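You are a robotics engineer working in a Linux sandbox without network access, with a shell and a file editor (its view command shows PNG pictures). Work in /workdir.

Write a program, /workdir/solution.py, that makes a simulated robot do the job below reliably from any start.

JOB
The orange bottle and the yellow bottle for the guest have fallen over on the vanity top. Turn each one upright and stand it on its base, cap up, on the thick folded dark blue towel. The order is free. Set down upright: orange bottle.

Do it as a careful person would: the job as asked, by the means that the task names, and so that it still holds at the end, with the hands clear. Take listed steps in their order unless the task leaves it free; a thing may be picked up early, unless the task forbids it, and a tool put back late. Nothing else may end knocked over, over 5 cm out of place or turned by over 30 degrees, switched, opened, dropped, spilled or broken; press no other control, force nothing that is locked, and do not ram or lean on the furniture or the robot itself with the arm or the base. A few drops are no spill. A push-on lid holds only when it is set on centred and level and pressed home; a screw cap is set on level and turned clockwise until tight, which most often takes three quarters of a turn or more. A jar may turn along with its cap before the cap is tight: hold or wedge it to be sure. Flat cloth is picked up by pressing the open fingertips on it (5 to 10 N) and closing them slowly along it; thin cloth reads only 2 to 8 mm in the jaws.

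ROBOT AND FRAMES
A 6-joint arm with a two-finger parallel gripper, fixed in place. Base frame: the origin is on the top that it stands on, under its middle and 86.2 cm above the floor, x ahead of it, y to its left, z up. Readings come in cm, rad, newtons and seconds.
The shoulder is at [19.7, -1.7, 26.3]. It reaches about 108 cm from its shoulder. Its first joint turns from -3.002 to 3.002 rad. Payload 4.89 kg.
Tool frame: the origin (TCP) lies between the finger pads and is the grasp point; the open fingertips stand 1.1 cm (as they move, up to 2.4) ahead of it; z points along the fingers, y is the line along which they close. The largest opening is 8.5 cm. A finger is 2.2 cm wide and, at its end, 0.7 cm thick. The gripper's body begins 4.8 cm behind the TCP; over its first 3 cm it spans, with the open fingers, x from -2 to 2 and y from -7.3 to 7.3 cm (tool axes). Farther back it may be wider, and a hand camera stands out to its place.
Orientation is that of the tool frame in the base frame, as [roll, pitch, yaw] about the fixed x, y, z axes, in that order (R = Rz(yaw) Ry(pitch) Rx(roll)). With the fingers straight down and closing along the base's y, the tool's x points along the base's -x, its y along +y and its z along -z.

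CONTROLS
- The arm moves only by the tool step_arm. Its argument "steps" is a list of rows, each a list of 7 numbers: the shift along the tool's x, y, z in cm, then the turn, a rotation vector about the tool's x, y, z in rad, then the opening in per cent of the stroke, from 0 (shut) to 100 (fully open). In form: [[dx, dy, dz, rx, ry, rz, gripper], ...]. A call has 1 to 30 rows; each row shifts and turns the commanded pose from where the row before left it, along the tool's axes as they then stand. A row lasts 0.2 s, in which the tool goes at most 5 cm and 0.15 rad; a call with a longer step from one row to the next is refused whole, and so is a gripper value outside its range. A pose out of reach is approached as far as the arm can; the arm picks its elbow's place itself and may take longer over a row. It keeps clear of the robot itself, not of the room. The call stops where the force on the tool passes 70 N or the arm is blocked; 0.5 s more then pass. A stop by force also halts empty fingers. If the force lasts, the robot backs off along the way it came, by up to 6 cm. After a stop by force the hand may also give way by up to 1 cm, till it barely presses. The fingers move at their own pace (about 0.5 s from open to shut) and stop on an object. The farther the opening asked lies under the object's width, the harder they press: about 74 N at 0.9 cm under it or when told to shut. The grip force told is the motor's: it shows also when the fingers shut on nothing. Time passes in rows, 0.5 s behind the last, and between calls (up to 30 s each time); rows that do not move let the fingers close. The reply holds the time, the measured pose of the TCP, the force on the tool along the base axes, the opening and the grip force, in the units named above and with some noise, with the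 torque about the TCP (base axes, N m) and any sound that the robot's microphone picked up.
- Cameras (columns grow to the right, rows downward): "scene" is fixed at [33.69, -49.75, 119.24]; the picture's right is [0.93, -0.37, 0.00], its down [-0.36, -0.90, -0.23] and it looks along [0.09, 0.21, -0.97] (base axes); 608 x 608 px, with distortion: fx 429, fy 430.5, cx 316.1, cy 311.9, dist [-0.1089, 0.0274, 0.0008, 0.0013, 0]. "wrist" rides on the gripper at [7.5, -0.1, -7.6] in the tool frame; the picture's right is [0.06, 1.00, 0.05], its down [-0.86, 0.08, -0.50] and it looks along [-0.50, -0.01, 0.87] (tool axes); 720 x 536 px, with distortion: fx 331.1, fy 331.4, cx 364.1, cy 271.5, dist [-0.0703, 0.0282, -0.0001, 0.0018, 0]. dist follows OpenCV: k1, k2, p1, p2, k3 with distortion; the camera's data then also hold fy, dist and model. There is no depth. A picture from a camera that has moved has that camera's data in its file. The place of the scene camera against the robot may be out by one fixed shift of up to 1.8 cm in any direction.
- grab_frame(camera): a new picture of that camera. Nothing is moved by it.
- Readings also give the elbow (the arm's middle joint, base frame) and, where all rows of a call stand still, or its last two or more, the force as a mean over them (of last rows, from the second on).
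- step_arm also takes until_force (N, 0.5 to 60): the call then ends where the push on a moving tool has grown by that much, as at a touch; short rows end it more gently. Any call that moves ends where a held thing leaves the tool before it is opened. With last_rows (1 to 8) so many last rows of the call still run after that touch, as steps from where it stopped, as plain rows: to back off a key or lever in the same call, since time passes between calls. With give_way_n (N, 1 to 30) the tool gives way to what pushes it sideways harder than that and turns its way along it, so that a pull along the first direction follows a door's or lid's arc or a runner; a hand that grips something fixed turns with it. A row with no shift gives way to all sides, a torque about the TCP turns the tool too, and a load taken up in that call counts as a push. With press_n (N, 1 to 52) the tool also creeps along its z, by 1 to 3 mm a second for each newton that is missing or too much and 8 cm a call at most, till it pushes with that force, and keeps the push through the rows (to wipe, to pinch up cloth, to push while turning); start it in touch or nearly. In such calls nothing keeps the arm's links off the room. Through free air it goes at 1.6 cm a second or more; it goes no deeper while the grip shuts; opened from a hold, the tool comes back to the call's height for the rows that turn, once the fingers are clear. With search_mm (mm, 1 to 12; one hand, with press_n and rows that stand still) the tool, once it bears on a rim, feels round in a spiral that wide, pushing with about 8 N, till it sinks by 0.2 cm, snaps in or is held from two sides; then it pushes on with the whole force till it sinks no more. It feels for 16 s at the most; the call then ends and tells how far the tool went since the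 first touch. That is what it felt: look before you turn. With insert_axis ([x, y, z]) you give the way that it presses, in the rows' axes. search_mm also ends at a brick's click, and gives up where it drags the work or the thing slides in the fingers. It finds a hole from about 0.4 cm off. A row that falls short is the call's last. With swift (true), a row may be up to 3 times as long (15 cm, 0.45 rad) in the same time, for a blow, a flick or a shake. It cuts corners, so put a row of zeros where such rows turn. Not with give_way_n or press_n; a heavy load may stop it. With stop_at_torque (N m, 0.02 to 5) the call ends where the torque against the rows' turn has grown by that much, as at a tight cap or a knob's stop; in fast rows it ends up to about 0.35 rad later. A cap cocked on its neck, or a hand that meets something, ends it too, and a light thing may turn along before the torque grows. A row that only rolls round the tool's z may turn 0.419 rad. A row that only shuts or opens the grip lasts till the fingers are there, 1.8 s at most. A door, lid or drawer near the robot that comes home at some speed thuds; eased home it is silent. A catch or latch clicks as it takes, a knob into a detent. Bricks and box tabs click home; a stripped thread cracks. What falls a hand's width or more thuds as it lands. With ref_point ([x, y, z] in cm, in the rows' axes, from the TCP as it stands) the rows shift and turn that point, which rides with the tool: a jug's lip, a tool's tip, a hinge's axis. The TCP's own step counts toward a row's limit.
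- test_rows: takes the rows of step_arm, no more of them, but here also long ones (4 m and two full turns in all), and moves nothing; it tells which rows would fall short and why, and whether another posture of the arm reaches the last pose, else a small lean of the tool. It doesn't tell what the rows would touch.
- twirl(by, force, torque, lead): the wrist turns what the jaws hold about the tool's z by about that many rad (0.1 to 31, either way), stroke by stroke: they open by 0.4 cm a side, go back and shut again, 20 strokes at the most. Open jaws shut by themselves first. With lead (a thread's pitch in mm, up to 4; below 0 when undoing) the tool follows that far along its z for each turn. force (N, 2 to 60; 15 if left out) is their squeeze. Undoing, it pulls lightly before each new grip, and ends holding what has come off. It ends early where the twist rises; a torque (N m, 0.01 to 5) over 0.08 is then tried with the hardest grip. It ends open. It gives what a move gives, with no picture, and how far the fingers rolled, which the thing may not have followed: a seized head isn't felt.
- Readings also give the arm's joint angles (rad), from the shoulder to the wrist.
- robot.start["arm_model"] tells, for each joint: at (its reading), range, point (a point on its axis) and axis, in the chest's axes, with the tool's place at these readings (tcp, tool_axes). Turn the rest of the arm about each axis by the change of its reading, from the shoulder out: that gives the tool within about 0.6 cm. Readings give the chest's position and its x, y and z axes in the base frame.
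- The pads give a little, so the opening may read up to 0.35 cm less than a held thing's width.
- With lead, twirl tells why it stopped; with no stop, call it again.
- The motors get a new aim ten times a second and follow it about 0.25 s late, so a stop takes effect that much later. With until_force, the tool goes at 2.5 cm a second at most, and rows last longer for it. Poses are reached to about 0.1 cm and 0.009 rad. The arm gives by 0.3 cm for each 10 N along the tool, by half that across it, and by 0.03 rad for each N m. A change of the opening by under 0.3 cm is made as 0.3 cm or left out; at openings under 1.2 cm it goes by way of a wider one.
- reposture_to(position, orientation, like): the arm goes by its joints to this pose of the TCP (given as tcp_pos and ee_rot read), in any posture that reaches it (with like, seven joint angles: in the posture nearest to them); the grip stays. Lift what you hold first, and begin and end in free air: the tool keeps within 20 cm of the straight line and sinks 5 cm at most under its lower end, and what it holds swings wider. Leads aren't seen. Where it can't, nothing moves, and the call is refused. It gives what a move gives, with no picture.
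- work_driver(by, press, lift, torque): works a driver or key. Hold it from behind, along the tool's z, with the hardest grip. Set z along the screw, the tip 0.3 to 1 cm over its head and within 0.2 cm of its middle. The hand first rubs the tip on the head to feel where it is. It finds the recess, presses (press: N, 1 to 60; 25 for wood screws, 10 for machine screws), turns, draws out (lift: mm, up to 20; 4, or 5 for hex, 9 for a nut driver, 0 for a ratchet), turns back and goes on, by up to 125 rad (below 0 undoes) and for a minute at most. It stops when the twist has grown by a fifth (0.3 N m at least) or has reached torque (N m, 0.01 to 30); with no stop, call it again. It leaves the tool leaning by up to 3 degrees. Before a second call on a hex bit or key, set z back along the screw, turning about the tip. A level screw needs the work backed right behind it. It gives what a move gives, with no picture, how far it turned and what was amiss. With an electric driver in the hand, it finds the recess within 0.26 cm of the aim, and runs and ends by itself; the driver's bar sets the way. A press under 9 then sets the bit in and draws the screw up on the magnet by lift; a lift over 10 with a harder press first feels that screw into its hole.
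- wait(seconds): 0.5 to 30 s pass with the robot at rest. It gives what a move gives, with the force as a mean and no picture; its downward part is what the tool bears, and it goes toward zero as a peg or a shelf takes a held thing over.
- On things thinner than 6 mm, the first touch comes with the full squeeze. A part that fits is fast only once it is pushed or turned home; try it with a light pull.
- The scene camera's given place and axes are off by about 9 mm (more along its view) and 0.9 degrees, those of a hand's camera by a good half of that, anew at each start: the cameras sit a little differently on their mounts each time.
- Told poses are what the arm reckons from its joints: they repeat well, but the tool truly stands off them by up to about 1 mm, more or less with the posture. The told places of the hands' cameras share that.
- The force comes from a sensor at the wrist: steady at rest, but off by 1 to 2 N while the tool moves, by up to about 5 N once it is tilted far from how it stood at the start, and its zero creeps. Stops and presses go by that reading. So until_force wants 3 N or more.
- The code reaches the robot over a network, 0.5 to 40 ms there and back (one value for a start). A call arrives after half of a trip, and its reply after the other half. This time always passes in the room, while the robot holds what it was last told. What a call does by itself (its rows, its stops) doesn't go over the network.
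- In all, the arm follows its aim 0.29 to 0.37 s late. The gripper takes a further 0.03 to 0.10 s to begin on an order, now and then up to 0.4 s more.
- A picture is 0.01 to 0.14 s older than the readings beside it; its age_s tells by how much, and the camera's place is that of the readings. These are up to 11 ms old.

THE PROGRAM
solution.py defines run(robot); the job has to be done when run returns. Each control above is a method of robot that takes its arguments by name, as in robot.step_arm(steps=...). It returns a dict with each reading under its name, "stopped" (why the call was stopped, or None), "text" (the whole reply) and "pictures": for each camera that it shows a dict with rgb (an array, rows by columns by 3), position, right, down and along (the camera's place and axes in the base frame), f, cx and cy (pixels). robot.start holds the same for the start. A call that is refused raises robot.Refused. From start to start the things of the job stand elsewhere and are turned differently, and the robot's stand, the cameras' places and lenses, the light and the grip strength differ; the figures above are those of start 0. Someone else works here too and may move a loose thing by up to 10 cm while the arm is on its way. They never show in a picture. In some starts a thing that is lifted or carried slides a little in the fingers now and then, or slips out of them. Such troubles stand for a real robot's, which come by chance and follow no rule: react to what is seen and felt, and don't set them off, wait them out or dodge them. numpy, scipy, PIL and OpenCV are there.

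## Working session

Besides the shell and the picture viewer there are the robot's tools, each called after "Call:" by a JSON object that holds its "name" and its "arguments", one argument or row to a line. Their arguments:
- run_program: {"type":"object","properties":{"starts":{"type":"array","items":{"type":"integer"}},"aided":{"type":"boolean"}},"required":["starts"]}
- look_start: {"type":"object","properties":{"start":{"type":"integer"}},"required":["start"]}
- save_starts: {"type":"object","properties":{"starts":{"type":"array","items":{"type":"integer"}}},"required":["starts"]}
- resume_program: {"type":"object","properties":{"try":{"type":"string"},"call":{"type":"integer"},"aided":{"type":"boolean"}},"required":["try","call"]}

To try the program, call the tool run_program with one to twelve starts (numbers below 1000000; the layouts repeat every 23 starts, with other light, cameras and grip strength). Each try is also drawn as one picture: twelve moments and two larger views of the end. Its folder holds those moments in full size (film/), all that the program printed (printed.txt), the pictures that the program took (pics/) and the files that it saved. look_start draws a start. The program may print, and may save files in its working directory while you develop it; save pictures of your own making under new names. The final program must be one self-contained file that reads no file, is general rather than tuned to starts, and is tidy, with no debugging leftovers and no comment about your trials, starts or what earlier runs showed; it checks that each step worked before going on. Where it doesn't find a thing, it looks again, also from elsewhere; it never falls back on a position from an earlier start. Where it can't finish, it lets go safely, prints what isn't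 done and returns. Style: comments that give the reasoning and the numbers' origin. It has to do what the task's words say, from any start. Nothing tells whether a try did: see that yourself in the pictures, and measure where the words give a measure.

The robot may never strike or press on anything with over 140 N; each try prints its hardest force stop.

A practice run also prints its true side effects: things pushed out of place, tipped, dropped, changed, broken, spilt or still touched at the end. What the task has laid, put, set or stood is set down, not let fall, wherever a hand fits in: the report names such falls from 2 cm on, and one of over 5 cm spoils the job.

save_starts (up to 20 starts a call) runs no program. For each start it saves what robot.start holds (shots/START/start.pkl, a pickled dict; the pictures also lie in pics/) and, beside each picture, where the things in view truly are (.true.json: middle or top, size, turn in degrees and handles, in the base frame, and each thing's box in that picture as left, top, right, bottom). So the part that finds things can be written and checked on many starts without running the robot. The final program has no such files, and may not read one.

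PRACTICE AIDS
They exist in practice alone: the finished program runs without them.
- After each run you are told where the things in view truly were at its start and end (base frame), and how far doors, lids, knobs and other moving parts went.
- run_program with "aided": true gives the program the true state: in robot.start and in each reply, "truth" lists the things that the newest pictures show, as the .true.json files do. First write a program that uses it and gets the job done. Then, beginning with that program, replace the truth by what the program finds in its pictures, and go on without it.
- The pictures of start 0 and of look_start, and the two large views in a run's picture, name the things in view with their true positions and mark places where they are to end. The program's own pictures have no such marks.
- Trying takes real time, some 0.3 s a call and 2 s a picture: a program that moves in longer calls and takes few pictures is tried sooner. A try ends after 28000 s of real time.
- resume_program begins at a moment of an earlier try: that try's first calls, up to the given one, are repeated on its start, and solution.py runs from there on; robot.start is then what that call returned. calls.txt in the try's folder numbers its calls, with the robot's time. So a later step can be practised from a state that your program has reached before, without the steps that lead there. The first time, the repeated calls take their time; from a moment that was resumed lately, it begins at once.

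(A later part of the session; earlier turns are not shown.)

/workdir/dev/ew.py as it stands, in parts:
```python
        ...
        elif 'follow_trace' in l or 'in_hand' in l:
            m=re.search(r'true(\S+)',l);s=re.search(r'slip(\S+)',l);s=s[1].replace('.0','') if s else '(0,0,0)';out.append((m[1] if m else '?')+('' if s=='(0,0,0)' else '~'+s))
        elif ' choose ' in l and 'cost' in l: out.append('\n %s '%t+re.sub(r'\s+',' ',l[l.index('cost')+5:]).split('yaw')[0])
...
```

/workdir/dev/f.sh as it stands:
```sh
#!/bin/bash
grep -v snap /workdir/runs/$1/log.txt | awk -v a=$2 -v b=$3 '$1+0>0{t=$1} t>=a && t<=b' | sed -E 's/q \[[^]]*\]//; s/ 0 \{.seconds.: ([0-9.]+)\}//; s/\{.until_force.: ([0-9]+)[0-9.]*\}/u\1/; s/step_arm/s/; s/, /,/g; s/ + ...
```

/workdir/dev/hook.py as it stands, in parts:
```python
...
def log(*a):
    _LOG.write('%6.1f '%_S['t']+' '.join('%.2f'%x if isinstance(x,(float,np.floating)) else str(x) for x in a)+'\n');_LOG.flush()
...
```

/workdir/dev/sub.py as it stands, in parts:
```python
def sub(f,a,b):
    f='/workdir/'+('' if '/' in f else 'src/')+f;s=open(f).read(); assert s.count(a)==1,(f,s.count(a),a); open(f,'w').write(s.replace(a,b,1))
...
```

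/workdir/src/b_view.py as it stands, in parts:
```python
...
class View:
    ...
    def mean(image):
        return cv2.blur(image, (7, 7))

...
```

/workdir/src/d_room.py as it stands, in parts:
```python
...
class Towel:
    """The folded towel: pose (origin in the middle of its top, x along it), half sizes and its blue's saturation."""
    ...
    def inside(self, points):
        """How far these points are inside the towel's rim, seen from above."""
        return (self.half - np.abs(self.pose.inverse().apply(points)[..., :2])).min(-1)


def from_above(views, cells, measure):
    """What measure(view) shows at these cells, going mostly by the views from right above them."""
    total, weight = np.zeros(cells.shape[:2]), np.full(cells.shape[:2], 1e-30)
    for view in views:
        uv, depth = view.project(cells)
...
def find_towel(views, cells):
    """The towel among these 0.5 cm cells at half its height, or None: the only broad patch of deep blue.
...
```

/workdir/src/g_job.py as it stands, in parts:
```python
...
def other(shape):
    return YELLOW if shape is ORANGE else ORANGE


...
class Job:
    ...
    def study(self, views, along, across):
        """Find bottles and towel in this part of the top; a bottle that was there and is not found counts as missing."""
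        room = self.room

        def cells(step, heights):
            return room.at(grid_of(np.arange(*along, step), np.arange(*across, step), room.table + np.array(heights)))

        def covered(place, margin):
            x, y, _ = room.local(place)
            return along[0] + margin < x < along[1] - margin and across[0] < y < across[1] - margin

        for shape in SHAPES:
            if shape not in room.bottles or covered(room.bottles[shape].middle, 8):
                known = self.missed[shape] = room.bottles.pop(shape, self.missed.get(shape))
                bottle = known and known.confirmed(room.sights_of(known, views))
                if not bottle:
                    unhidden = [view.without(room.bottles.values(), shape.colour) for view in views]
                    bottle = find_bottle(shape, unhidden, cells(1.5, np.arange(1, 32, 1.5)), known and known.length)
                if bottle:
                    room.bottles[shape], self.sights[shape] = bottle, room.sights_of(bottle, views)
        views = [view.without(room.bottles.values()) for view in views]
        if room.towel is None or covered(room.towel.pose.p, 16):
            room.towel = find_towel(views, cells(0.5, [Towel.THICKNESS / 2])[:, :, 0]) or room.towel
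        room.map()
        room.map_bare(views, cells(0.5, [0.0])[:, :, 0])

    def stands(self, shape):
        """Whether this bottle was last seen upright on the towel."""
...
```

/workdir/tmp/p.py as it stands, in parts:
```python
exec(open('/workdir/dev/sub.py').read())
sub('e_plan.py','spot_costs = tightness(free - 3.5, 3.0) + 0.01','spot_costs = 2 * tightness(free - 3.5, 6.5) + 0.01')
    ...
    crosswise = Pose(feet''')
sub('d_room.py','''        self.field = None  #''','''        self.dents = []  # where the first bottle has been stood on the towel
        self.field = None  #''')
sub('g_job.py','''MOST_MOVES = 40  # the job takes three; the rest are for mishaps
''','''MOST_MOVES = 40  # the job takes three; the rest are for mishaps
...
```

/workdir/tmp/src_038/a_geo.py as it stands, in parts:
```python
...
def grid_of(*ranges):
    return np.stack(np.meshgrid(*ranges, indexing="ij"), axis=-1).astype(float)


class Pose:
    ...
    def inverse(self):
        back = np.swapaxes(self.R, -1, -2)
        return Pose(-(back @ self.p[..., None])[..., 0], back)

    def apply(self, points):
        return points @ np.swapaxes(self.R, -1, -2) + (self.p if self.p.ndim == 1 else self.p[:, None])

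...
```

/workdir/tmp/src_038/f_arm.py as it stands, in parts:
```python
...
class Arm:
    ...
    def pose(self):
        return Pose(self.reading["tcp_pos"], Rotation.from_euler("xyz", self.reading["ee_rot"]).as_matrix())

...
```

Call:
{"name": "run_program", "arguments": {
  "starts": [23,24,25,27,28,29,30,32,35,36]
}}

```text
start 23: the program ran to its end; ended at 495 s after 290 calls; force stops 0; side effects: none; picture: runs/041_start23/film.png
truly, at the start (base frame, cm): shower gel bottle middle [47.1, -32.4, 3.1], turned 47.0 degrees; folded hand towel middle [17.4, -22.4, 2.3]; junior shampoo bottle middle [81.6, -48.3, 17.5], turned 136.0 degrees; right mirror door middle [76.3, -8.1, 64.8], turned to 0.0 degrees (shut 0.0, open 105.0); bath salts lid middle [58.2, 16.4, 7.8], turned 172.0 degrees; left mirror door middle [49.2, 18.4, 64.8], turned to 0.0 degrees (shut 0.0, open 105.0); wide-tooth comb middle [70.2, -6.6, 0.3], turned 138.0 degrees; face cloth middle [46.3, -2.9, 0.2], its own corners [[66.1, -2.9, 1.1], [46.5, 17.0, 0.3], [26.6, -3.4, 0.1], [47.3, -22.6, 0.3]], 100% lying open; box of gauze pads middle [76.9, -27.7, 5.1], turned -139.0 degrees; teaspoon middle [72.6, 5.9, 0.6], turned 124.0 degrees; bath salts jar middle [58.2, 16.4, 4.1], turned 172.0 degrees; shower gel bottle flip lid middle [40.2, -26.4, 3.1], turned to 0.0 degrees (shut 0.0, open 150.0)
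truly, at the end (base frame, cm): shower gel bottle middle [24.7, -23.6, 11.3], turned 10.0 degrees; folded hand towel middle [17.4, -22.4, 2.0]; junior shampoo bottle middle [19.0, -24.5, 12.2], turned -82.0 degrees; junior shampoo bottle flip lid middle [19.3, -24.6, 22.3], turned to -0.0 degrees (shut 0.0, open 150.0); shower gel bottle flip lid middle [24.5, -23.8, 20.4], turned to -0.0 degrees (shut 0.0, open 150.0)
truly, parts that move: right mirror door turns from 0 (shut) to 105 (open) degrees: 0 at the start, 0 to 0 on the way, 0 at the end; left mirror door turns from 0 (shut) to 105 (open) degrees: 0 at the start, 0 to 0 on the way, 0 at the end; shower gel bottle flip lid turns from 0 (shut) to 150 (open) degrees: 0 at the start, 0 to 0 on the way, -0 at the end; junior shampoo bottle flip lid turns from 0 (shut) to 150 (open) degrees: -0 at the start, -0 to 0.3 on the way, -0 at the end; hair dryer switch slides from 0 (shut) to 18 (open) mm: -0 at the start, -0 to -0 on the way, -0 at the end; toothbrush button slides from 0 (shut) to 2 (open) mm: -0 at the start, -0 to -0 on the way, -0 at the end; spray bottle trigger turns from 0 (shut) to 20 (open) degrees: -0 at the start, -0 to -0 on the way, -0 at the end

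start 24: the program ran to its end; ended at 280 s after 167 calls; force stops 0; side effects: none; picture: runs/041_start24/film.png
truly, at the start (base frame, cm): shower gel bottle middle [61.5, 16.8, 3.0], turned 96.0 degrees; folded hand towel middle [39.2, 5.9, 2.0]; junior shampoo bottle middle [98.0, 31.3, 17.5], turned -177.0 degrees
truly, at the end (base frame, cm): shower gel bottle middle [41.9, 5.3, 11.6], turned 167.0 degrees; folded hand towel middle [39.2, 5.9, 1.6]; junior shampoo bottle middle [36.1, 6.9, 12.6], turned -104.0 degrees; junior shampoo bottle flip lid middle [36.7, 6.7, 23.2], turned to -0.0 degrees (shut 0.0, open 150.0); shower gel bottle flip lid middle [41.6, 5.4, 21.2], turned to -0.0 degrees (shut 0.0, open 150.0); measuring jug middle [16.9, 29.7, 6.6], turned 54.0 degrees; face cloth middle [42.1, 35.7, -0.2], its own corners [[55.2, 50.2, 0.5], [28.0, 49.0, 0.0], [29.5, 21.2, -0.2], [56.9, 23.5, 0.0]], 100% lying open; spray bottle trigger middle [11.0, 47.8, 21.5], turned to -0.0 degrees (shut 0.0, open 20.0); left mirror door middle [28.7, 51.8, 62.8], turned to 0.0 degrees (shut 0.0, open 105.0)
truly, parts that move: junior shampoo bottle flip lid turns from 0 (shut) to 150 (open) degrees: -0 at the start, -0 to -0 on the way, -0 at the end; right mirror door turns from 0 (shut) to 105 (open) degrees: 0 at the start, 0 to 0 on the way, 0 at the end; shower gel bottle flip lid turns from 0 (shut) to 150 (open) degrees: 0 at the start, 0 to 0 on the way, -0 at the end; hair dryer switch slides from 0 (shut) to 18 (open) mm: -0 at the start, -0 to -0 on the way, -0 at the end; toothbrush button slides from 0 (shut) to 1 (open) mm: -0 at the start, -0 to -0 on the way, -0 at the end; spray bottle trigger turns from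 0 (shut) to 20 (open) degrees: -0 at the start, -0 to -0 on the way, -0 at the end; left mirror door turns from 0 (shut) to 105 (open) degrees: 0 at the start, 0 to 0 on the way, 0 at the end; top left vanity drawer slides from 0 (shut) to 600 (open) mm: 0 at the start, 0 to 0 on the way, 0 at the end

start 25: the program ran to its end; ended at 312 s after 169 calls; force stops 0; side effects: none; picture: runs/041_start25/film.png
truly, at the start (base frame, cm): shower gel bottle middle [58.6, 14.1, 1.5], turned 106.0 degrees; folded hand towel middle [38.8, 0.6, 1.9]; junior shampoo bottle middle [100.4, 35.1, 18.7], turned -174.0 degrees; shower gel bottle flip lid middle [48.8, 11.3, 1.6], turned to 0.0 degrees (shut 0.0, open 150.0); face cloth middle [38.5, 36.4, -0.4], its own corners [[51.8, 53.4, -0.3], [22.0, 50.1, -0.3], [25.4, 19.6, -0.4], [55.6, 23.8, -0.3]], 100% lying open
truly, at the end (base frame, cm): shower gel bottle middle [41.0, 2.5, 12.3], turned -134.0 degrees; folded hand towel middle [38.8, 0.6, 1.5]; junior shampoo bottle middle [35.9, -1.3, 13.1], turned -49.0 degrees; junior shampoo bottle flip lid middle [36.2, -0.8, 24.4], turned to -0.0 degrees (shut 0.0, open 150.0); shower gel bottle flip lid middle [40.5, 2.3, 22.5], turned to -0.0 degrees (shut 0.0, open 150.0)
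truly, parts that move: shower gel bottle flip lid turns from 0 (shut) to 150 (open) degrees: 0 at the start, 0 to 0 on the way, -0 at the end; junior shampoo bottle flip lid turns from 0 (shut) to 150 (open) degrees: -0 at the start, -0 to -0 on the way, -0 at the end; cream cleanser flip lid turns from 0 (shut) to 150 (open) degrees: -0 at the start, -0 to -0 on the way, -0 at the end; hair dryer switch slides from 0 (shut) to 19 (open) mm: -0 at the start, -0 to -0 on the way, -0 at the end; right mirror door turns from 0 (shut) to 105 (open) degrees: 0 at the start, 0 to 0 on the way, 0 at the end; top left vanity drawer slides from 0 (shut) to 663 (open) mm: 0 at the start, 0 to 0 on the way, 0 at the end; second left vanity drawer slides from 0 (shut) to 663 (open) mm: -0 at the start, -0 to -0 on the way, -0 at the end; top right vanity drawer slides from 0 (shut) to 663 (open) mm: 0 at the start, 0 to 0 on the way, 0 at the end

start 27: the program ran to its end; ended at 347 s after 198 calls; force stops 0; side effects: none; picture: runs/041_start27/film.png
truly, at the start (base frame, cm): shower gel bottle middle [49.3, 10.8, 1.5], turned 95.0 degrees; folded hand towel middle [36.5, -0.8, 2.0]; junior shampoo bottle middle [87.2, 26.9, 16.0], turned -179.0 degrees; lid middle [57.6, 26.6, 13.4], turned -136.0 degrees; soap pump middle [66.8, 38.1, 17.0], slid to -0.0 (shut 0.0, open 1.2); right mirror door middle [56.2, 50.1, 61.7], turned to 0.0 degrees (shut 0.0, open 105.0); hair spray can middle [57.6, 26.6, 7.0], turned -136.0 degrees; soap dispenser middle [66.0, 37.1, 7.1], turned -36.0 degrees; face cloth middle [32.7, 33.2, 0.0], its own corners [[45.6, 47.2, 0.2], [19.3, 46.6, 0.1], [19.9, 19.4, -0.1], [46.8, 21.0, 0.1]], 100% lying open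; left mirror door middle [20.0, 49.3, 61.7], turned to 0.0 degrees (shut 0.0, open 105.0); wide-tooth comb middle [50.8, 47.1, 0.0], turned -177.0 degrees; bath salts lid middle [30.3, 55.1, 7.3], turned -179.0 degrees; shower gel bottle flip lid middle [41.2, 10.0, 1.5], turned to 0.0 degrees (shut 0.0, open 150.0); scrubbing brush middle [67.9, 16.5, 3.7], turned -87.0 degrees; junior shampoo bottle flip lid middle [87.2, 27.0, 25.1], turned to -0.0 degrees (shut 0.0, open 150.0); bath salts jar middle [30.3, 55.1, 3.7], turned -179.0 degrees
truly, at the end (base frame, cm): shower gel bottle middle [38.7, 1.8, 10.2], turned -143.0 degrees; folded hand towel middle [36.5, -0.8, 1.7]; junior shampoo bottle middle [33.7, -2.0, 10.9], turned -52.0 degrees; junior shampoo bottle flip lid middle [33.8, -2.4, 20.1], turned to -0.0 degrees (shut 0.0, open 150.0); shower gel bottle flip lid middle [38.1, 1.7, 18.4], turned to -0.0 degrees (shut 0.0, open 150.0)
truly, parts that move: soap pump slides from 0 (shut) to 12 (open) mm: -0 at the start, -0 to -0 on the way, -0 at the end; right mirror door turns from 0 (shut) to 105 (open) degrees: 0 at the start, 0 to 0 on the way, 0 at the end; left mirror door turns from 0 (shut) to 105 (open) degrees: 0 at the start, 0 to 0 on the way, 0 at the end; shower gel bottle flip lid turns from 0 (shut) to 150 (open) degrees: 0 at the start, 0 to 0 on the way, -0 at the end; junior shampoo bottle flip lid turns from 0 (shut) to 150 (open) degrees: -0 at the start, -0 to -0 on the way, -0 at the end; hair dryer switch slides from 0 (shut) to 17 (open) mm: -0 at the start, -0 to -0 on the way, -0 at the end; toothbrush button slides from 0 (shut) to 1 (open) mm: -0 at the start, -0 to -0 on the way, -0 at the end

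start 28: the program ran to its end; ended at 311 s after 177 calls; force stops 0; side effects: none; picture: runs/041_start28/film.png
truly, at the start (base frame, cm): shower gel bottle middle [50.7, 13.9, 1.4], turned 83.0 degrees; folded hand towel middle [37.0, 4.2, 1.8]; junior shampoo bottle middle [88.8, 31.7, 16.1], turned -175.0 degrees; scrubbing brush middle [70.1, 20.3, 3.4], turned -85.0 degrees; junior shampoo bottle flip lid middle [88.7, 31.7, 25.7], turned to -0.0 degrees (shut 0.0, open 150.0); shower gel bottle flip lid middle [42.2, 14.9, 1.4], turned to 0.0 degrees (shut 0.0, open 150.0)
truly, at the end (base frame, cm): shower gel bottle middle [39.3, 6.4, 10.6], turned -150.0 degrees; folded hand towel middle [37.0, 4.3, 1.5]; junior shampoo bottle middle [34.2, 3.2, 11.2], turned -61.0 degrees; junior shampoo bottle flip lid middle [34.2, 2.7, 20.8], turned to -0.0 degrees (shut 0.0, open 150.0); shower gel bottle flip lid middle [38.9, 6.4, 19.2], turned to -0.0 degrees (shut 0.0, open 150.0)
truly, parts that move: junior shampoo bottle flip lid turns from 0 (shut) to 150 (open) degrees: -0 at the start, -0 to -0 on the way, -0 at the end; shower gel bottle flip lid turns from 0 (shut) to 150 (open) degrees: 0 at the start, 0 to 0 on the way, -0 at the end; cream cleanser flip lid turns from 0 (shut) to 150 (open) degrees: -0 at the start, -0 to -0 on the way, -0 at the end; right mirror door turns from 0 (shut) to 105 (open) degrees: 0 at the start, 0 to 0 on the way, 0 at the end; hair dryer switch slides from 0 (shut) to 17 (open) mm: -0 at the start, -0 to -0 on the way, -0 at the end; left mirror door turns from 0 (shut) to 105 (open) degrees: 0 at the start, 0 to 0 on the way, 0 at the end; toothbrush button slides from 0 (shut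) to 1 (open) mm: -0 at the start, -0 to -0 on the way, -0 at the end; top left vanity drawer slides from 0 (shut) to 576 (open) mm: 0 at the start, 0 to 0 on the way, 0 at the end

start 29: the program ran to its end; ended at 291 s after 168 calls; force stops 0; side effects: none; picture: runs/041_start29/film.png
truly, at the start (base frame, cm): shower gel bottle middle [69.5, 9.0, 2.8], turned 85.0 degrees; folded hand towel middle [41.7, 2.7, 1.9]; junior shampoo bottle middle [107.8, 19.5, 17.7], turned 176.0 degrees; shower gel bottle flip lid middle [59.9, 9.5, 2.7], turned to 0.0 degrees (shut 0.0, open 150.0)
truly, at the end (base frame, cm): shower gel bottle middle [44.9, 4.3, 11.2], turned -152.0 degrees; folded hand towel middle [41.7, 2.7, 1.5]; junior shampoo bottle middle [39.4, 1.8, 12.2], turned -64.0 degrees; junior shampoo bottle flip lid middle [40.0, 2.3, 22.8], turned to -0.0 degrees (shut 0.0, open 150.0); shower gel bottle flip lid middle [44.4, 4.2, 20.8], turned to -0.0 degrees (shut 0.0, open 150.0)
truly, parts that move: shower gel bottle flip lid turns from 0 (shut) to 150 (open) degrees: 0 at the start, 0 to 0 on the way, -0 at the end; junior shampoo bottle flip lid turns from 0 (shut) to 150 (open) degrees: -0 at the start, -0 to -0 on the way, -0 at the end; right mirror door turns from 0 (shut) to 105 (open) degrees: 0 at the start, 0 to 0 on the way, 0 at the end; hair dryer switch slides from 0 (shut) to 19 (open) mm: -0 at the start, -0 to -0 on the way, -0 at the end; toothbrush button slides from 0 (shut) to 2 (open) mm: -0 at the start, -0 to -0 on the way, -0 at the end; spray bottle trigger turns from 0 (shut) to 20 (open) degrees: -0 at the start, -0 to -0 on the way, -0 at the end

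start 30: the program ran to its end; ended at 369 s after 221 calls; force stops 0; side effects: none; picture: runs/041_start30/film.png
truly, at the start (base frame, cm): shower gel bottle middle [46.9, -36.7, 3.1], turned -136.0 degrees; folded hand towel middle [14.6, -23.1, 2.4]; junior shampoo bottle middle [78.2, -54.6, 17.0], turned 131.0 degrees; lid middle [42.2, -53.6, 13.9], turned -123.0 degrees; shower gel bottle flip lid middle [41.0, -30.1, 3.1], turned to 0.0 degrees (shut 0.0, open 150.0); hair spray can middle [42.2, -53.6, 7.4], turned -123.0 degrees; scrubbing brush middle [57.6, -46.3, 4.0], turned -137.0 degrees; face cloth middle [47.8, -8.1, 0.3], its own corners [[66.9, -9.6, 1.3], [49.7, 11.0, 0.4], [28.7, -6.9, 0.2], [47.1, -27.1, 0.4]], 100% lying open
truly, at the end (base frame, cm): shower gel bottle middle [21.0, -26.1, 11.1], turned -170.0 degrees; folded hand towel middle [14.6, -23.1, 2.0]; junior shampoo bottle middle [15.1, -27.0, 11.9], turned -82.0 degrees; junior shampoo bottle flip lid middle [15.2, -27.5, 21.6], turned to -0.0 degrees (shut 0.0, open 150.0); shower gel bottle flip lid middle [20.4, -26.1, 19.9], turned to -0.0 degrees (shut 0.0, open 150.0); lid middle [42.2, -53.6, 13.9], turned -123.0 degrees
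truly, parts that move: shower gel bottle flip lid turns from 0 (shut) to 150 (open) degrees: 0 at the start, 0 to 0 on the way, -0 at the end; junior shampoo bottle flip lid turns from 0 (shut) to 150 (open) degrees: -0 at the start, -0 to -0 on the way, -0 at the end; right mirror door turns from 0 (shut) to 105 (open) degrees: 0 at the start, 0 to 0 on the way, 0 at the end; hair dryer switch slides from 0 (shut) to 17 (open) mm: -0 at the start, -0 to -0 on the way, -0 at the end; toothbrush button slides from 0 (shut) to 1 (open) mm: -0 at the start, -0 to -0 on the way, -0 at the end

start 32: the program ran to its end; ended at 971 s after 575 calls; force stops 0; side effects: shower gel on the floor; picture: runs/041_start32/film.png
truly, at the start (base frame, cm): shower gel bottle middle [63.8, 10.4, 2.7], turned -91.0 degrees; folded hand towel middle [39.7, -1.8, 1.7]; junior shampoo bottle middle [102.9, 21.3, 17.9], turned 177.0 degrees
truly, at the end (base frame, cm): shower gel bottle middle [42.1, -25.8, -88.2], turned -37.0 degrees; folded hand towel middle [39.8, -1.8, 1.2]; junior shampoo bottle middle [37.7, 0.6, 12.6], turned -150.0 degrees; junior shampoo bottle flip lid middle [37.7, -0.7, 23.4], turned to -0.0 degrees (shut 0.0, open 150.0)
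truly, parts that move: junior shampoo bottle flip lid turns from 0 (shut) to 150 (open) degrees: -0 at the start, -0 to -0 on the way, -0 at the end; cream cleanser flip lid turns from 0 (shut) to 150 (open) degrees: -0 at the start, -0 to -0 on the way, -0 at the end; right mirror door turns from 0 (shut) to 105 (open) degrees: 0 at the start, 0 to 0 on the way, 0 at the end; hair dryer switch slides from 0 (shut) to 19 (open) mm: -0 at the start, -0 to -0 on the way, -0 at the end; shower gel bottle flip lid turns from 0 (shut) to 150 (open) degrees: 0 at the start, 0 to 0 on the way, -0 at the end; toothbrush button slides from 0 (shut) to 2 (open) mm: -0 at the start, -0 to -0 on the way, -0 at the end; top left vanity drawer slides from 0 (shut) to 641 (open) mm: 0 at the start, 0 to 0 on the way, 0 at the end
Not done: the orange bottle was not seen to stand on the towel (it or the towel was not found).

start 35: the program ran to its end; ended at 543 s after 322 calls; force stops 0; side effects: none; picture: runs/041_start35/film.png
truly, at the start (base frame, cm): shower gel bottle middle [52.5, -46.8, 2.5], turned -138.0 degrees; folded hand towel middle [23.8, -24.9, 1.7]; junior shampoo bottle middle [84.6, -66.1, 17.5], turned 129.0 degrees; shower gel bottle flip lid middle [46.5, -39.4, 2.5], turned to -0.0 degrees (shut 0.0, open 150.0); box of gauze pads middle [64.6, -39.2, 4.6], turned 140.0 degrees
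truly, at the end (base frame, cm): shower gel bottle middle [28.1, -30.6, 11.4], turned 167.0 degrees; folded hand towel middle [23.8, -25.0, 1.2]; junior shampoo bottle middle [22.4, -29.2, 12.3], turned -103.0 degrees; junior shampoo bottle flip lid middle [22.7, -28.9, 22.8], turned to -0.0 degrees (shut 0.0, open 150.0); shower gel bottle flip lid middle [27.8, -30.4, 20.8], turned to -0.0 degrees (shut 0.0, open 150.0)
truly, parts that move: shower gel bottle flip lid turns from 0 (shut) to 150 (open) degrees: -0 at the start, -0 to -0 on the way, -0 at the end; junior shampoo bottle flip lid turns from 0 (shut) to 150 (open) degrees: -0 at the start, -0 to -0 on the way, -0 at the end; right mirror door turns from 0 (shut) to 105 (open) degrees: 0 at the start, 0 to 0 on the way, 0 at the end; hair dryer switch slides from 0 (shut) to 19 (open) mm: -0 at the start, -0 to -0 on the way, -0 at the end; toothbrush button slides from 0 (shut) to 2 (open) mm: -0 at the start, -0 to -0 on the way, -0 at the end; top left vanity drawer slides from 0 (shut) to 639 (open) mm: 0 at the start, 0 to 0 on the way, 0 at the end; spray bottle trigger turns from 0 (shut) to 20 (open) degrees: -0 at the start, -0 to -0 on the way, -0 at the end

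start 36: the program ran to its end; ended at 291 s after 165 calls; force stops 0; side effects: none; picture: runs/041_start36/film.png
truly, at the start (base frame, cm): shower gel bottle middle [54.9, 9.1, 2.5], turned 100.0 degrees; folded hand towel middle [47.8, -4.5, 1.7]; junior shampoo bottle middle [98.3, 25.2, 17.8], turned -178.0 degrees; shower gel bottle flip lid middle [45.4, 7.2, 2.5], turned to 0.0 degrees (shut 0.0, open 150.0)
truly, at the end (base frame, cm): shower gel bottle middle [50.6, -2.5, 11.3], turned -143.0 degrees; folded hand towel middle [47.8, -4.4, 1.2]; junior shampoo bottle middle [45.7, -6.1, 12.3], turned 125.0 degrees; junior shampoo bottle flip lid middle [46.0, -5.6, 23.1], turned to -0.0 degrees (shut 0.0, open 150.0); shower gel bottle flip lid middle [50.0, -2.6, 21.1], turned to -0.0 degrees (shut 0.0, open 150.0)
truly, parts that move: shower gel bottle flip lid turns from 0 (shut) to 150 (open) degrees: 0 at the start, 0 to 0 on the way, -0 at the end; junior shampoo bottle flip lid turns from 0 (shut) to 150 (open) degrees: -0 at the start, -0 to -0 on the way, -0 at the end; hair dryer switch slides from 0 (shut) to 19 (open) mm: -0 at the start, -0 to -0 on the way, -0 at the end; toothbrush button slides from 0 (shut) to 2 (open) mm: -0 at the start, -0 to -0 on the way, -0 at the end; top left vanity drawer slides from 0 (shut) to 651 (open) mm: 0 at the start, 0 to 0 on the way, 0 at the end; top right vanity drawer slides from 0 (shut) to 651 (open) mm: 0 at the start, 0 to 0 on the way, 0 at the end
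```

```bash
cd /workdir && rm -rf tmp/src_041; cp -r src tmp/src_041; sed -i "s/out.append((m\[1\] if m else '?')/out.append((m[1] if m else '.')/" dev/ew.py; python dev/ew.py 041_start32 041_start23 041_start35 041_start30 041_start27 | sed 's/LOOK recover OK/R/g'
```

```text
== 041_start32 
 38.2 0.03 tilt10.0 h0.420 s0.40 cam+1 w 4.09 uv [-23.14 -7.65]  . . . stand_on_top OK 
 100.7 1.12 tilt30.0 h0.720 s-0.80 cam-1 w 4.60 uv [2.75 1.44]  . . . . LOOK stand_first OK 
 211.9 0.06 tilt10.0 h0.670 s-0.80 cam+1 w 4.24 uv [-2.82 -2.48]  . . . . LOOK stand_second OK 
 305.0 0.17 tilt5.0 h0.670 s0.00 cam+1 w 4.28 uv [ 8. -21.22]  . . . stand_on_top OK 
 372.1 0.08 tilt10.0 h0.670 s-0.40 cam+1 w 4.60 uv [-3.15 2.06]  . . . . LOOK stand_first OK 
 470.5 0.06 tilt10.0 h0.670 s-0.80 cam+1 w 4.32 uv [-7.23 -1.71]  . . . . LOOK stand_second OK 
 562.8 3.29 tilt10.0 h0.670 s-0.40 cam+1 w 7.97 uv [-22.41 -8.26]  . .~(0.1,-0.8,-3.3,-0.8) .~(0.1,-0.8,-3.3,-0.8) !!630.4 'the yellow bottle is not where it was') LOOK None recover OK None None None 
 764.1 0.08 tilt10.0 h0.670 s-0.40 cam+1 w 4.59 uv [ 2.76 -2.79]  . . . . LOOK None stand_first OK None None None
== 041_start23 
 35.0 0.00 tilt10.0 h0.420 s0.00 cam+1 w 3.78 uv [-30.94 -5.83]  !!54.6 'the orange bottle is not where it was') R 
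 74.9 0.09 tilt10.0 h0.420 s0.40 cam+1 w 6.27 uv [-25.01 2.25]  LEFT !!92.6 'the orange bottle has slipped out of the fingers') R 
 114.6 0.09 tilt10.0 h0.420 s0.40 cam+1 w 6.27 uv [-23.36 -1.37]  . . . stand_on_top OK 
 163.1 1.55 tilt40.0 h0.670 s0.00 cam-1 w 4.28 uv [-1.17 -1.38]  .~(2.3,0,0.9) .~(4.4,2.2,-0.3) .~(4.4,2.2,-0.3) !!202.2 'the bottle slid too far in the fingers') .~(4.4,2.2,-1.6,-0.7) .~(4.4,2.2,-1.6,-0.7) put_down OK R 
 261.8 0.31 tilt10.0 h0.670 s-0.40 cam+1 w 4.27 uv [-1.17 1.38]  . . . . LOOK stand_first OK 
 349.4 0.05 tilt5.0 h0.670 s-0.80 cam+1 w 3.94 uv [-6.08 -3.05]  .~(4,-0.5,-0) !!378.7 'the bottle slid too far in the fingers') R 
 400.4 0.14 tilt5.0 h0.670 s-0.80 cam+1 w 3.97 uv [-6.1 -3.07]  . .~(0.1,0.6,-0.3) .~(0.1,0.6,-0.3) .~(0.1,0.6,-0.3) LOOK stand_second OK
== 041_start35 
 34.0 0.02 tilt10.0 h0.420 s0.00 cam+1 w 3.94 uv [-28.24 -8.58]  . . . stand_on_top OK 
 92.2 1.07 tilt30.0 h0.670 s-0.40 cam-1 w 4.44 uv [2.77 1.45]  . . . . LOOK stand_first OK 
 196.0 0.06 tilt10.0 h0.670 s-0.80 cam+1 w 4.09 uv [-2.75 -2.24]  . . . . LOOK stand_second OK 
 297.4 0.16 tilt5.0 h0.670 s-0.40 cam+1 w 4.12 uv [ 7.1 -21.11]  . . . stand_on_top OK 
 361.3 0.23 tilt10.0 h0.670 s-0.40 cam+1 w 4.42 uv [-3.09 2.04]  . . . . LOOK stand_first OK 
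 453.8 0.02 tilt5.0 h0.670 s-0.80 cam+1 w 4.15 uv [-7.1 -0.96]  . . . . LOOK stand_second OK
== 041_start30 
 36.5 0.00 tilt10.0 h0.420 s0.00 cam+1 w 3.66 uv [ 12.75 -25.75]  . . !!79.7 "the hand ended 2.2 cm short of its goal (stopped in row 4: the for .~(6.1,-1.1,0.8) .~(6.1,-1.1,0.8) .~(6.1,-1.1,0.8) put_down OK R 
 126.1 1.80 tilt40.0 h0.670 s-0.40 cam+1 w 4.16 uv [-1.94 -0. ]  . .~(0,0.3,0) .~(0,0.3,0) .~(0,0.3,0) LOOK stand_first OK 
 220.2 0.07 tilt10.0 h0.670 s-0.80 cam+1 w 3.82 uv [-3.42 -3.91]  .~(5.1,-0.6,0.1) !!249.9 'the bottle slid too far in the fingers') R 
 271.9 0.07 tilt10.0 h0.670 s-0.80 cam+1 w 3.82 uv [-3.42 -3.9 ]  . . . . LOOK stand_second OK
== 041_start27 
 35.1 1.25 tilt30.0 h0.420 s0.80 cam+1 w 5.67 uv [21.25 5.25]  . .~(0.2,-0.5,7.7) .~(0.2,-0.5,7.7) stand_on_top OK 
 103.4 1.57 tilt40.0 h0.670 s0.00 cam+1 w 3.87 uv [-2.41 -1.29]  .~(2.5,-0.1,-0.5) .~(2.5,0.4,-0.2) .~(2.5,0.4,-0.2) .~(2.5,0.4,-0.2) LOOK stand_first OK 
 207.7 0.24 tilt20.0 h0.670 s-0.80 cam+1 w 3.53 uv [2.08 2.34]  .~(4.1,-0.1,0.1) !!236.8 'the bottle slid too far in the fingers') R 
 257.4 0.24 tilt20.0 h0.670 s-0.80 cam+1 w 3.57 uv [2.12 2.37]  . . . . LOOK stand_second OK
```

```bash
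cd /workdir && cat > dev/g.sh <<'EOF'
#!/bin/bash
# states seen after each look_round
for r in "$@"; do echo == $r; awk '/snap/{s=$3} / look_round /{printf "%s snap%s",$1,s;getline;printf "%s",$0;getline;print}' /workdir/runs/$r/log.txt | tr -s ' '; done
EOF
chmod +x dev/g.sh; dev/g.sh 041_start32 041_start35; dev/f.sh 041_start32 250 292 110
```

```text
== 041_start32
211.9 snap29 y(37,-2,13) lean 5.6 L 20.4 o(64,-0,9) lean 0.8 L 18.3
305.0 snap41 y(37,-2,13) lean 3.1 L 20.4 o(43,-0,11) lean 2.1 L 18.5
470.5 snap59 y(43,-5,13) lean 3.1 L 20.6 o(68,-3,8) lean 0.3 L 18.6
562.8 snap71 y(43,-6,13) lean 1.3 L 20.6 o(47,-2,11) lean 1.2 L 18.4
651.1 snap81 y(63,4,10) lean 0.1 L 20.6 None
859.3 snap123 y(38,1,13) lean 7.4 L 20.5 None
== 041_start35
196.0 snap29 y(22,-23,13) lean 5.4 L 19.6 o(44,-46,8) lean 1.0 L 17.6
297.4 snap41 y(22,-23,13) lean 3.0 L 19.7 o(27,-26,11) lean 1.2 L 17.8
453.8 snap59 y(23,-29,13) lean 4.2 L 19.7 o(42,-46,8) lean 0.5 L 17.9
542.9 snap71 y(22,-29,12) lean 1.7 L 19.8 o(28,-31,11) lean 1.9 L 17.8
 254.9 #132 s 30 u10 [42.29,-0.28,14.0] F [-2.3,1.5,2.7] w 4.39 89.70 stopped in row 30: the force on the tool
 255.9 #133 wait [42.24,-0.32,14.0] F [-2.2,1.7,2.75] w 4.39 89.50 
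 255.9 check_hold (2s) in_hand slip(0.0,0.0,0.0) tilt9.5 h0.664 s-0.85 cam+1 o(43,-0,11) lean 0.2 L 18.5
 258.9 #135 s 3 [42.21,-0.3,14.37] F [-2.4,1.7,-1.8] w 4.39 89.90 
 259.9 #136 wait [42.22,-0.3,14.37] F [-2.33,1.83,-1.9] w 4.39 90.20 
 261.4 #137 s 3 [42.22,-0.3,14.37] F [-2.71,1.59,-2.84] w 4.83 0.00 
 263.2 #138 s 5 u6 [41.47,-0.63,14.85] F [-2.5,1.5,-2.5] w 4.83 0.10 
 265.1 #139 s 6 [41.55,-0.54,14.84] F [-3.0,1.1,-2.7] w 4.83 0.00 
 267.1 #140 wait [41.55,-0.55,14.84] F [-2.79,1.06,-2.71] w 4.83 0.00 
 268.4 #141 s 3 [41.56,-0.56,14.84] F [-2.93,1.14,-3.1] w 5.15 0.20 
 270.3 #142 s 6 [41.66,-0.55,14.91] F [-2.6,1.5,-3.1] w 5.15 0.30 
 272.4 #143 wait [41.66,-0.55,14.91] F [-2.8,1.44,-3.39] w 5.15 0.10 
 273.7 #144 s 3 [41.66,-0.55,14.91] F [-2.81,1.42,-3.42] w 5.57 0.00 
 275.7 #145 wait [41.66,-0.55,14.91] F [-2.81,1.42,-3.4] w 5.57 0.00 
 277.3 #147 s 3 [41.67,-0.55,14.9] F [-2.83,1.43,-3.37] w 6.55 0.00 
 281.4 #148 s 17 [42.45,-0.19,14.87] F [-2.9,1.4,-2.9] w 6.55 0.10 
 283.4 #149 wait [42.46,-0.2,14.87] F [-3.04,1.26,-2.97] w 6.55 0.70 
 285.1 #151 s 3 [42.46,-0.19,14.87] F [-2.98,1.29,-3.01] w 7.47 0.00 
 287.8 #152 s 10 [49.82,2.53,16.25] F [-2.9,1.0,-3.2] w 7.43 0.00 
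 289.3 #153 s 3 [49.82,2.53,16.24] F [-2.87,1.34,-3.21] w 8.51 0.10 
```

```bash
cd /workdir && for r in runs/041*; do echo $r $(grep -o 'towel (.*)' $r/log.txt | sed 's/towel //; s/,[0-9.]*)(/|/' | uniq); done
```

```text
runs/041_start23 (18.7,-22.8|19.9,16.5) (18.1,-22.6|21.0,17.3)
runs/041_start24 (39.4,6.1|21.7,16.1) (39.4,6.0|22.6,16.3)
runs/041_start25 (39.1,0.7|24.1,17.8) (39.2,0.4|25.1,17.6) (39.1,0.6|25.2,18.4)
runs/041_start27 (36.8,-0.7|20.5,15.5) (36.7,-0.7|21.5,16.5) (36.5,-0.7|21.5,16.5)
runs/041_start28 (37.2,4.2|20.9,15.5) (37.0,4.3|21.5,16.4) (37.0,4.2|21.9,16.6)
runs/041_start29 (41.9,2.5|23.0,16.8) (41.7,2.6|23.5,17.5) (41.7,2.4|23.5,17.0)
runs/041_start30 (16.6,-25.5|16.5,16.5) (16.2,-25.3|17.5,16.4)
runs/041_start32 (39.8,-1.5|23.3,17.3) (39.6,-1.8|23.5,17.9) (45.3,-3.5|17.8,12.4) (39.9,-1.8|24.0,17.5) (37.8,-1.3|19.6,17.6) (39.8,-1.6|23.4,16.8) (39.8,-1.6|23.4,16.7) (39.8,-1.7|23.4,16.8) (39.8,-1.8|23.8,17.4) (39.8,-1.6|23.5,16.6) (39.7,-1.5|23.3,16.7) (39.8,-1.6|23.5,16.8)
runs/041_start35 (24.0,-24.8|23.5,17.4) (23.7,-24.6|23.3,17.9) (26.1,-29.8|17.5,12.3) (24.1,-24.6|23.6,17.3) (24.5,-25.0|24.4,16.7)
runs/041_start36 (47.9,-4.8|23.5,17.0) (47.9,-4.8|24.0,18.0) (48.0,-4.5|24.0,18.5)
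```

```bash
cd /workdir && cat > /tmp/e1.py <<'EOF'
exec(open('/workdir/dev/sub.py').read())
sub('d_room.py','''        return (self.half - np.abs(self.pose.inverse().apply(points)[..., :2])).min(-1)
''','''        return (self.half - np.abs(self.pose.inverse().apply(points)[..., :2])).min(-1)

    def covers(self, other):
        """Whether another outline lies within this one, but for the tips of its corners."""
        points = other.pose.apply(grid_of(*np.outer(other.half, np.linspace(-1, 1, 11)), [0]).reshape(-1, 3))
        return (self.inside(points) > -1.5).mean() > 0.85
''')
sub('g_job.py','''            room.towel = find_towel(views, cells(0.5, [Towel.THICKNESS / 2])[:, :, 0]) or room.towel
''','''            towel = find_towel(views, cells(0.5, [Towel.THICKNESS / 2])[:, :, 0])
            # Bottles and their shadows may hide much of it, so it has moved only if it shows outside its old place.
            if towel and not (room.towel and room.towel.covers(towel)):
                room.towel = towel
''')
EOF
python /tmp/e1.py; ./build.sh dev
```

```text
(no output)
```

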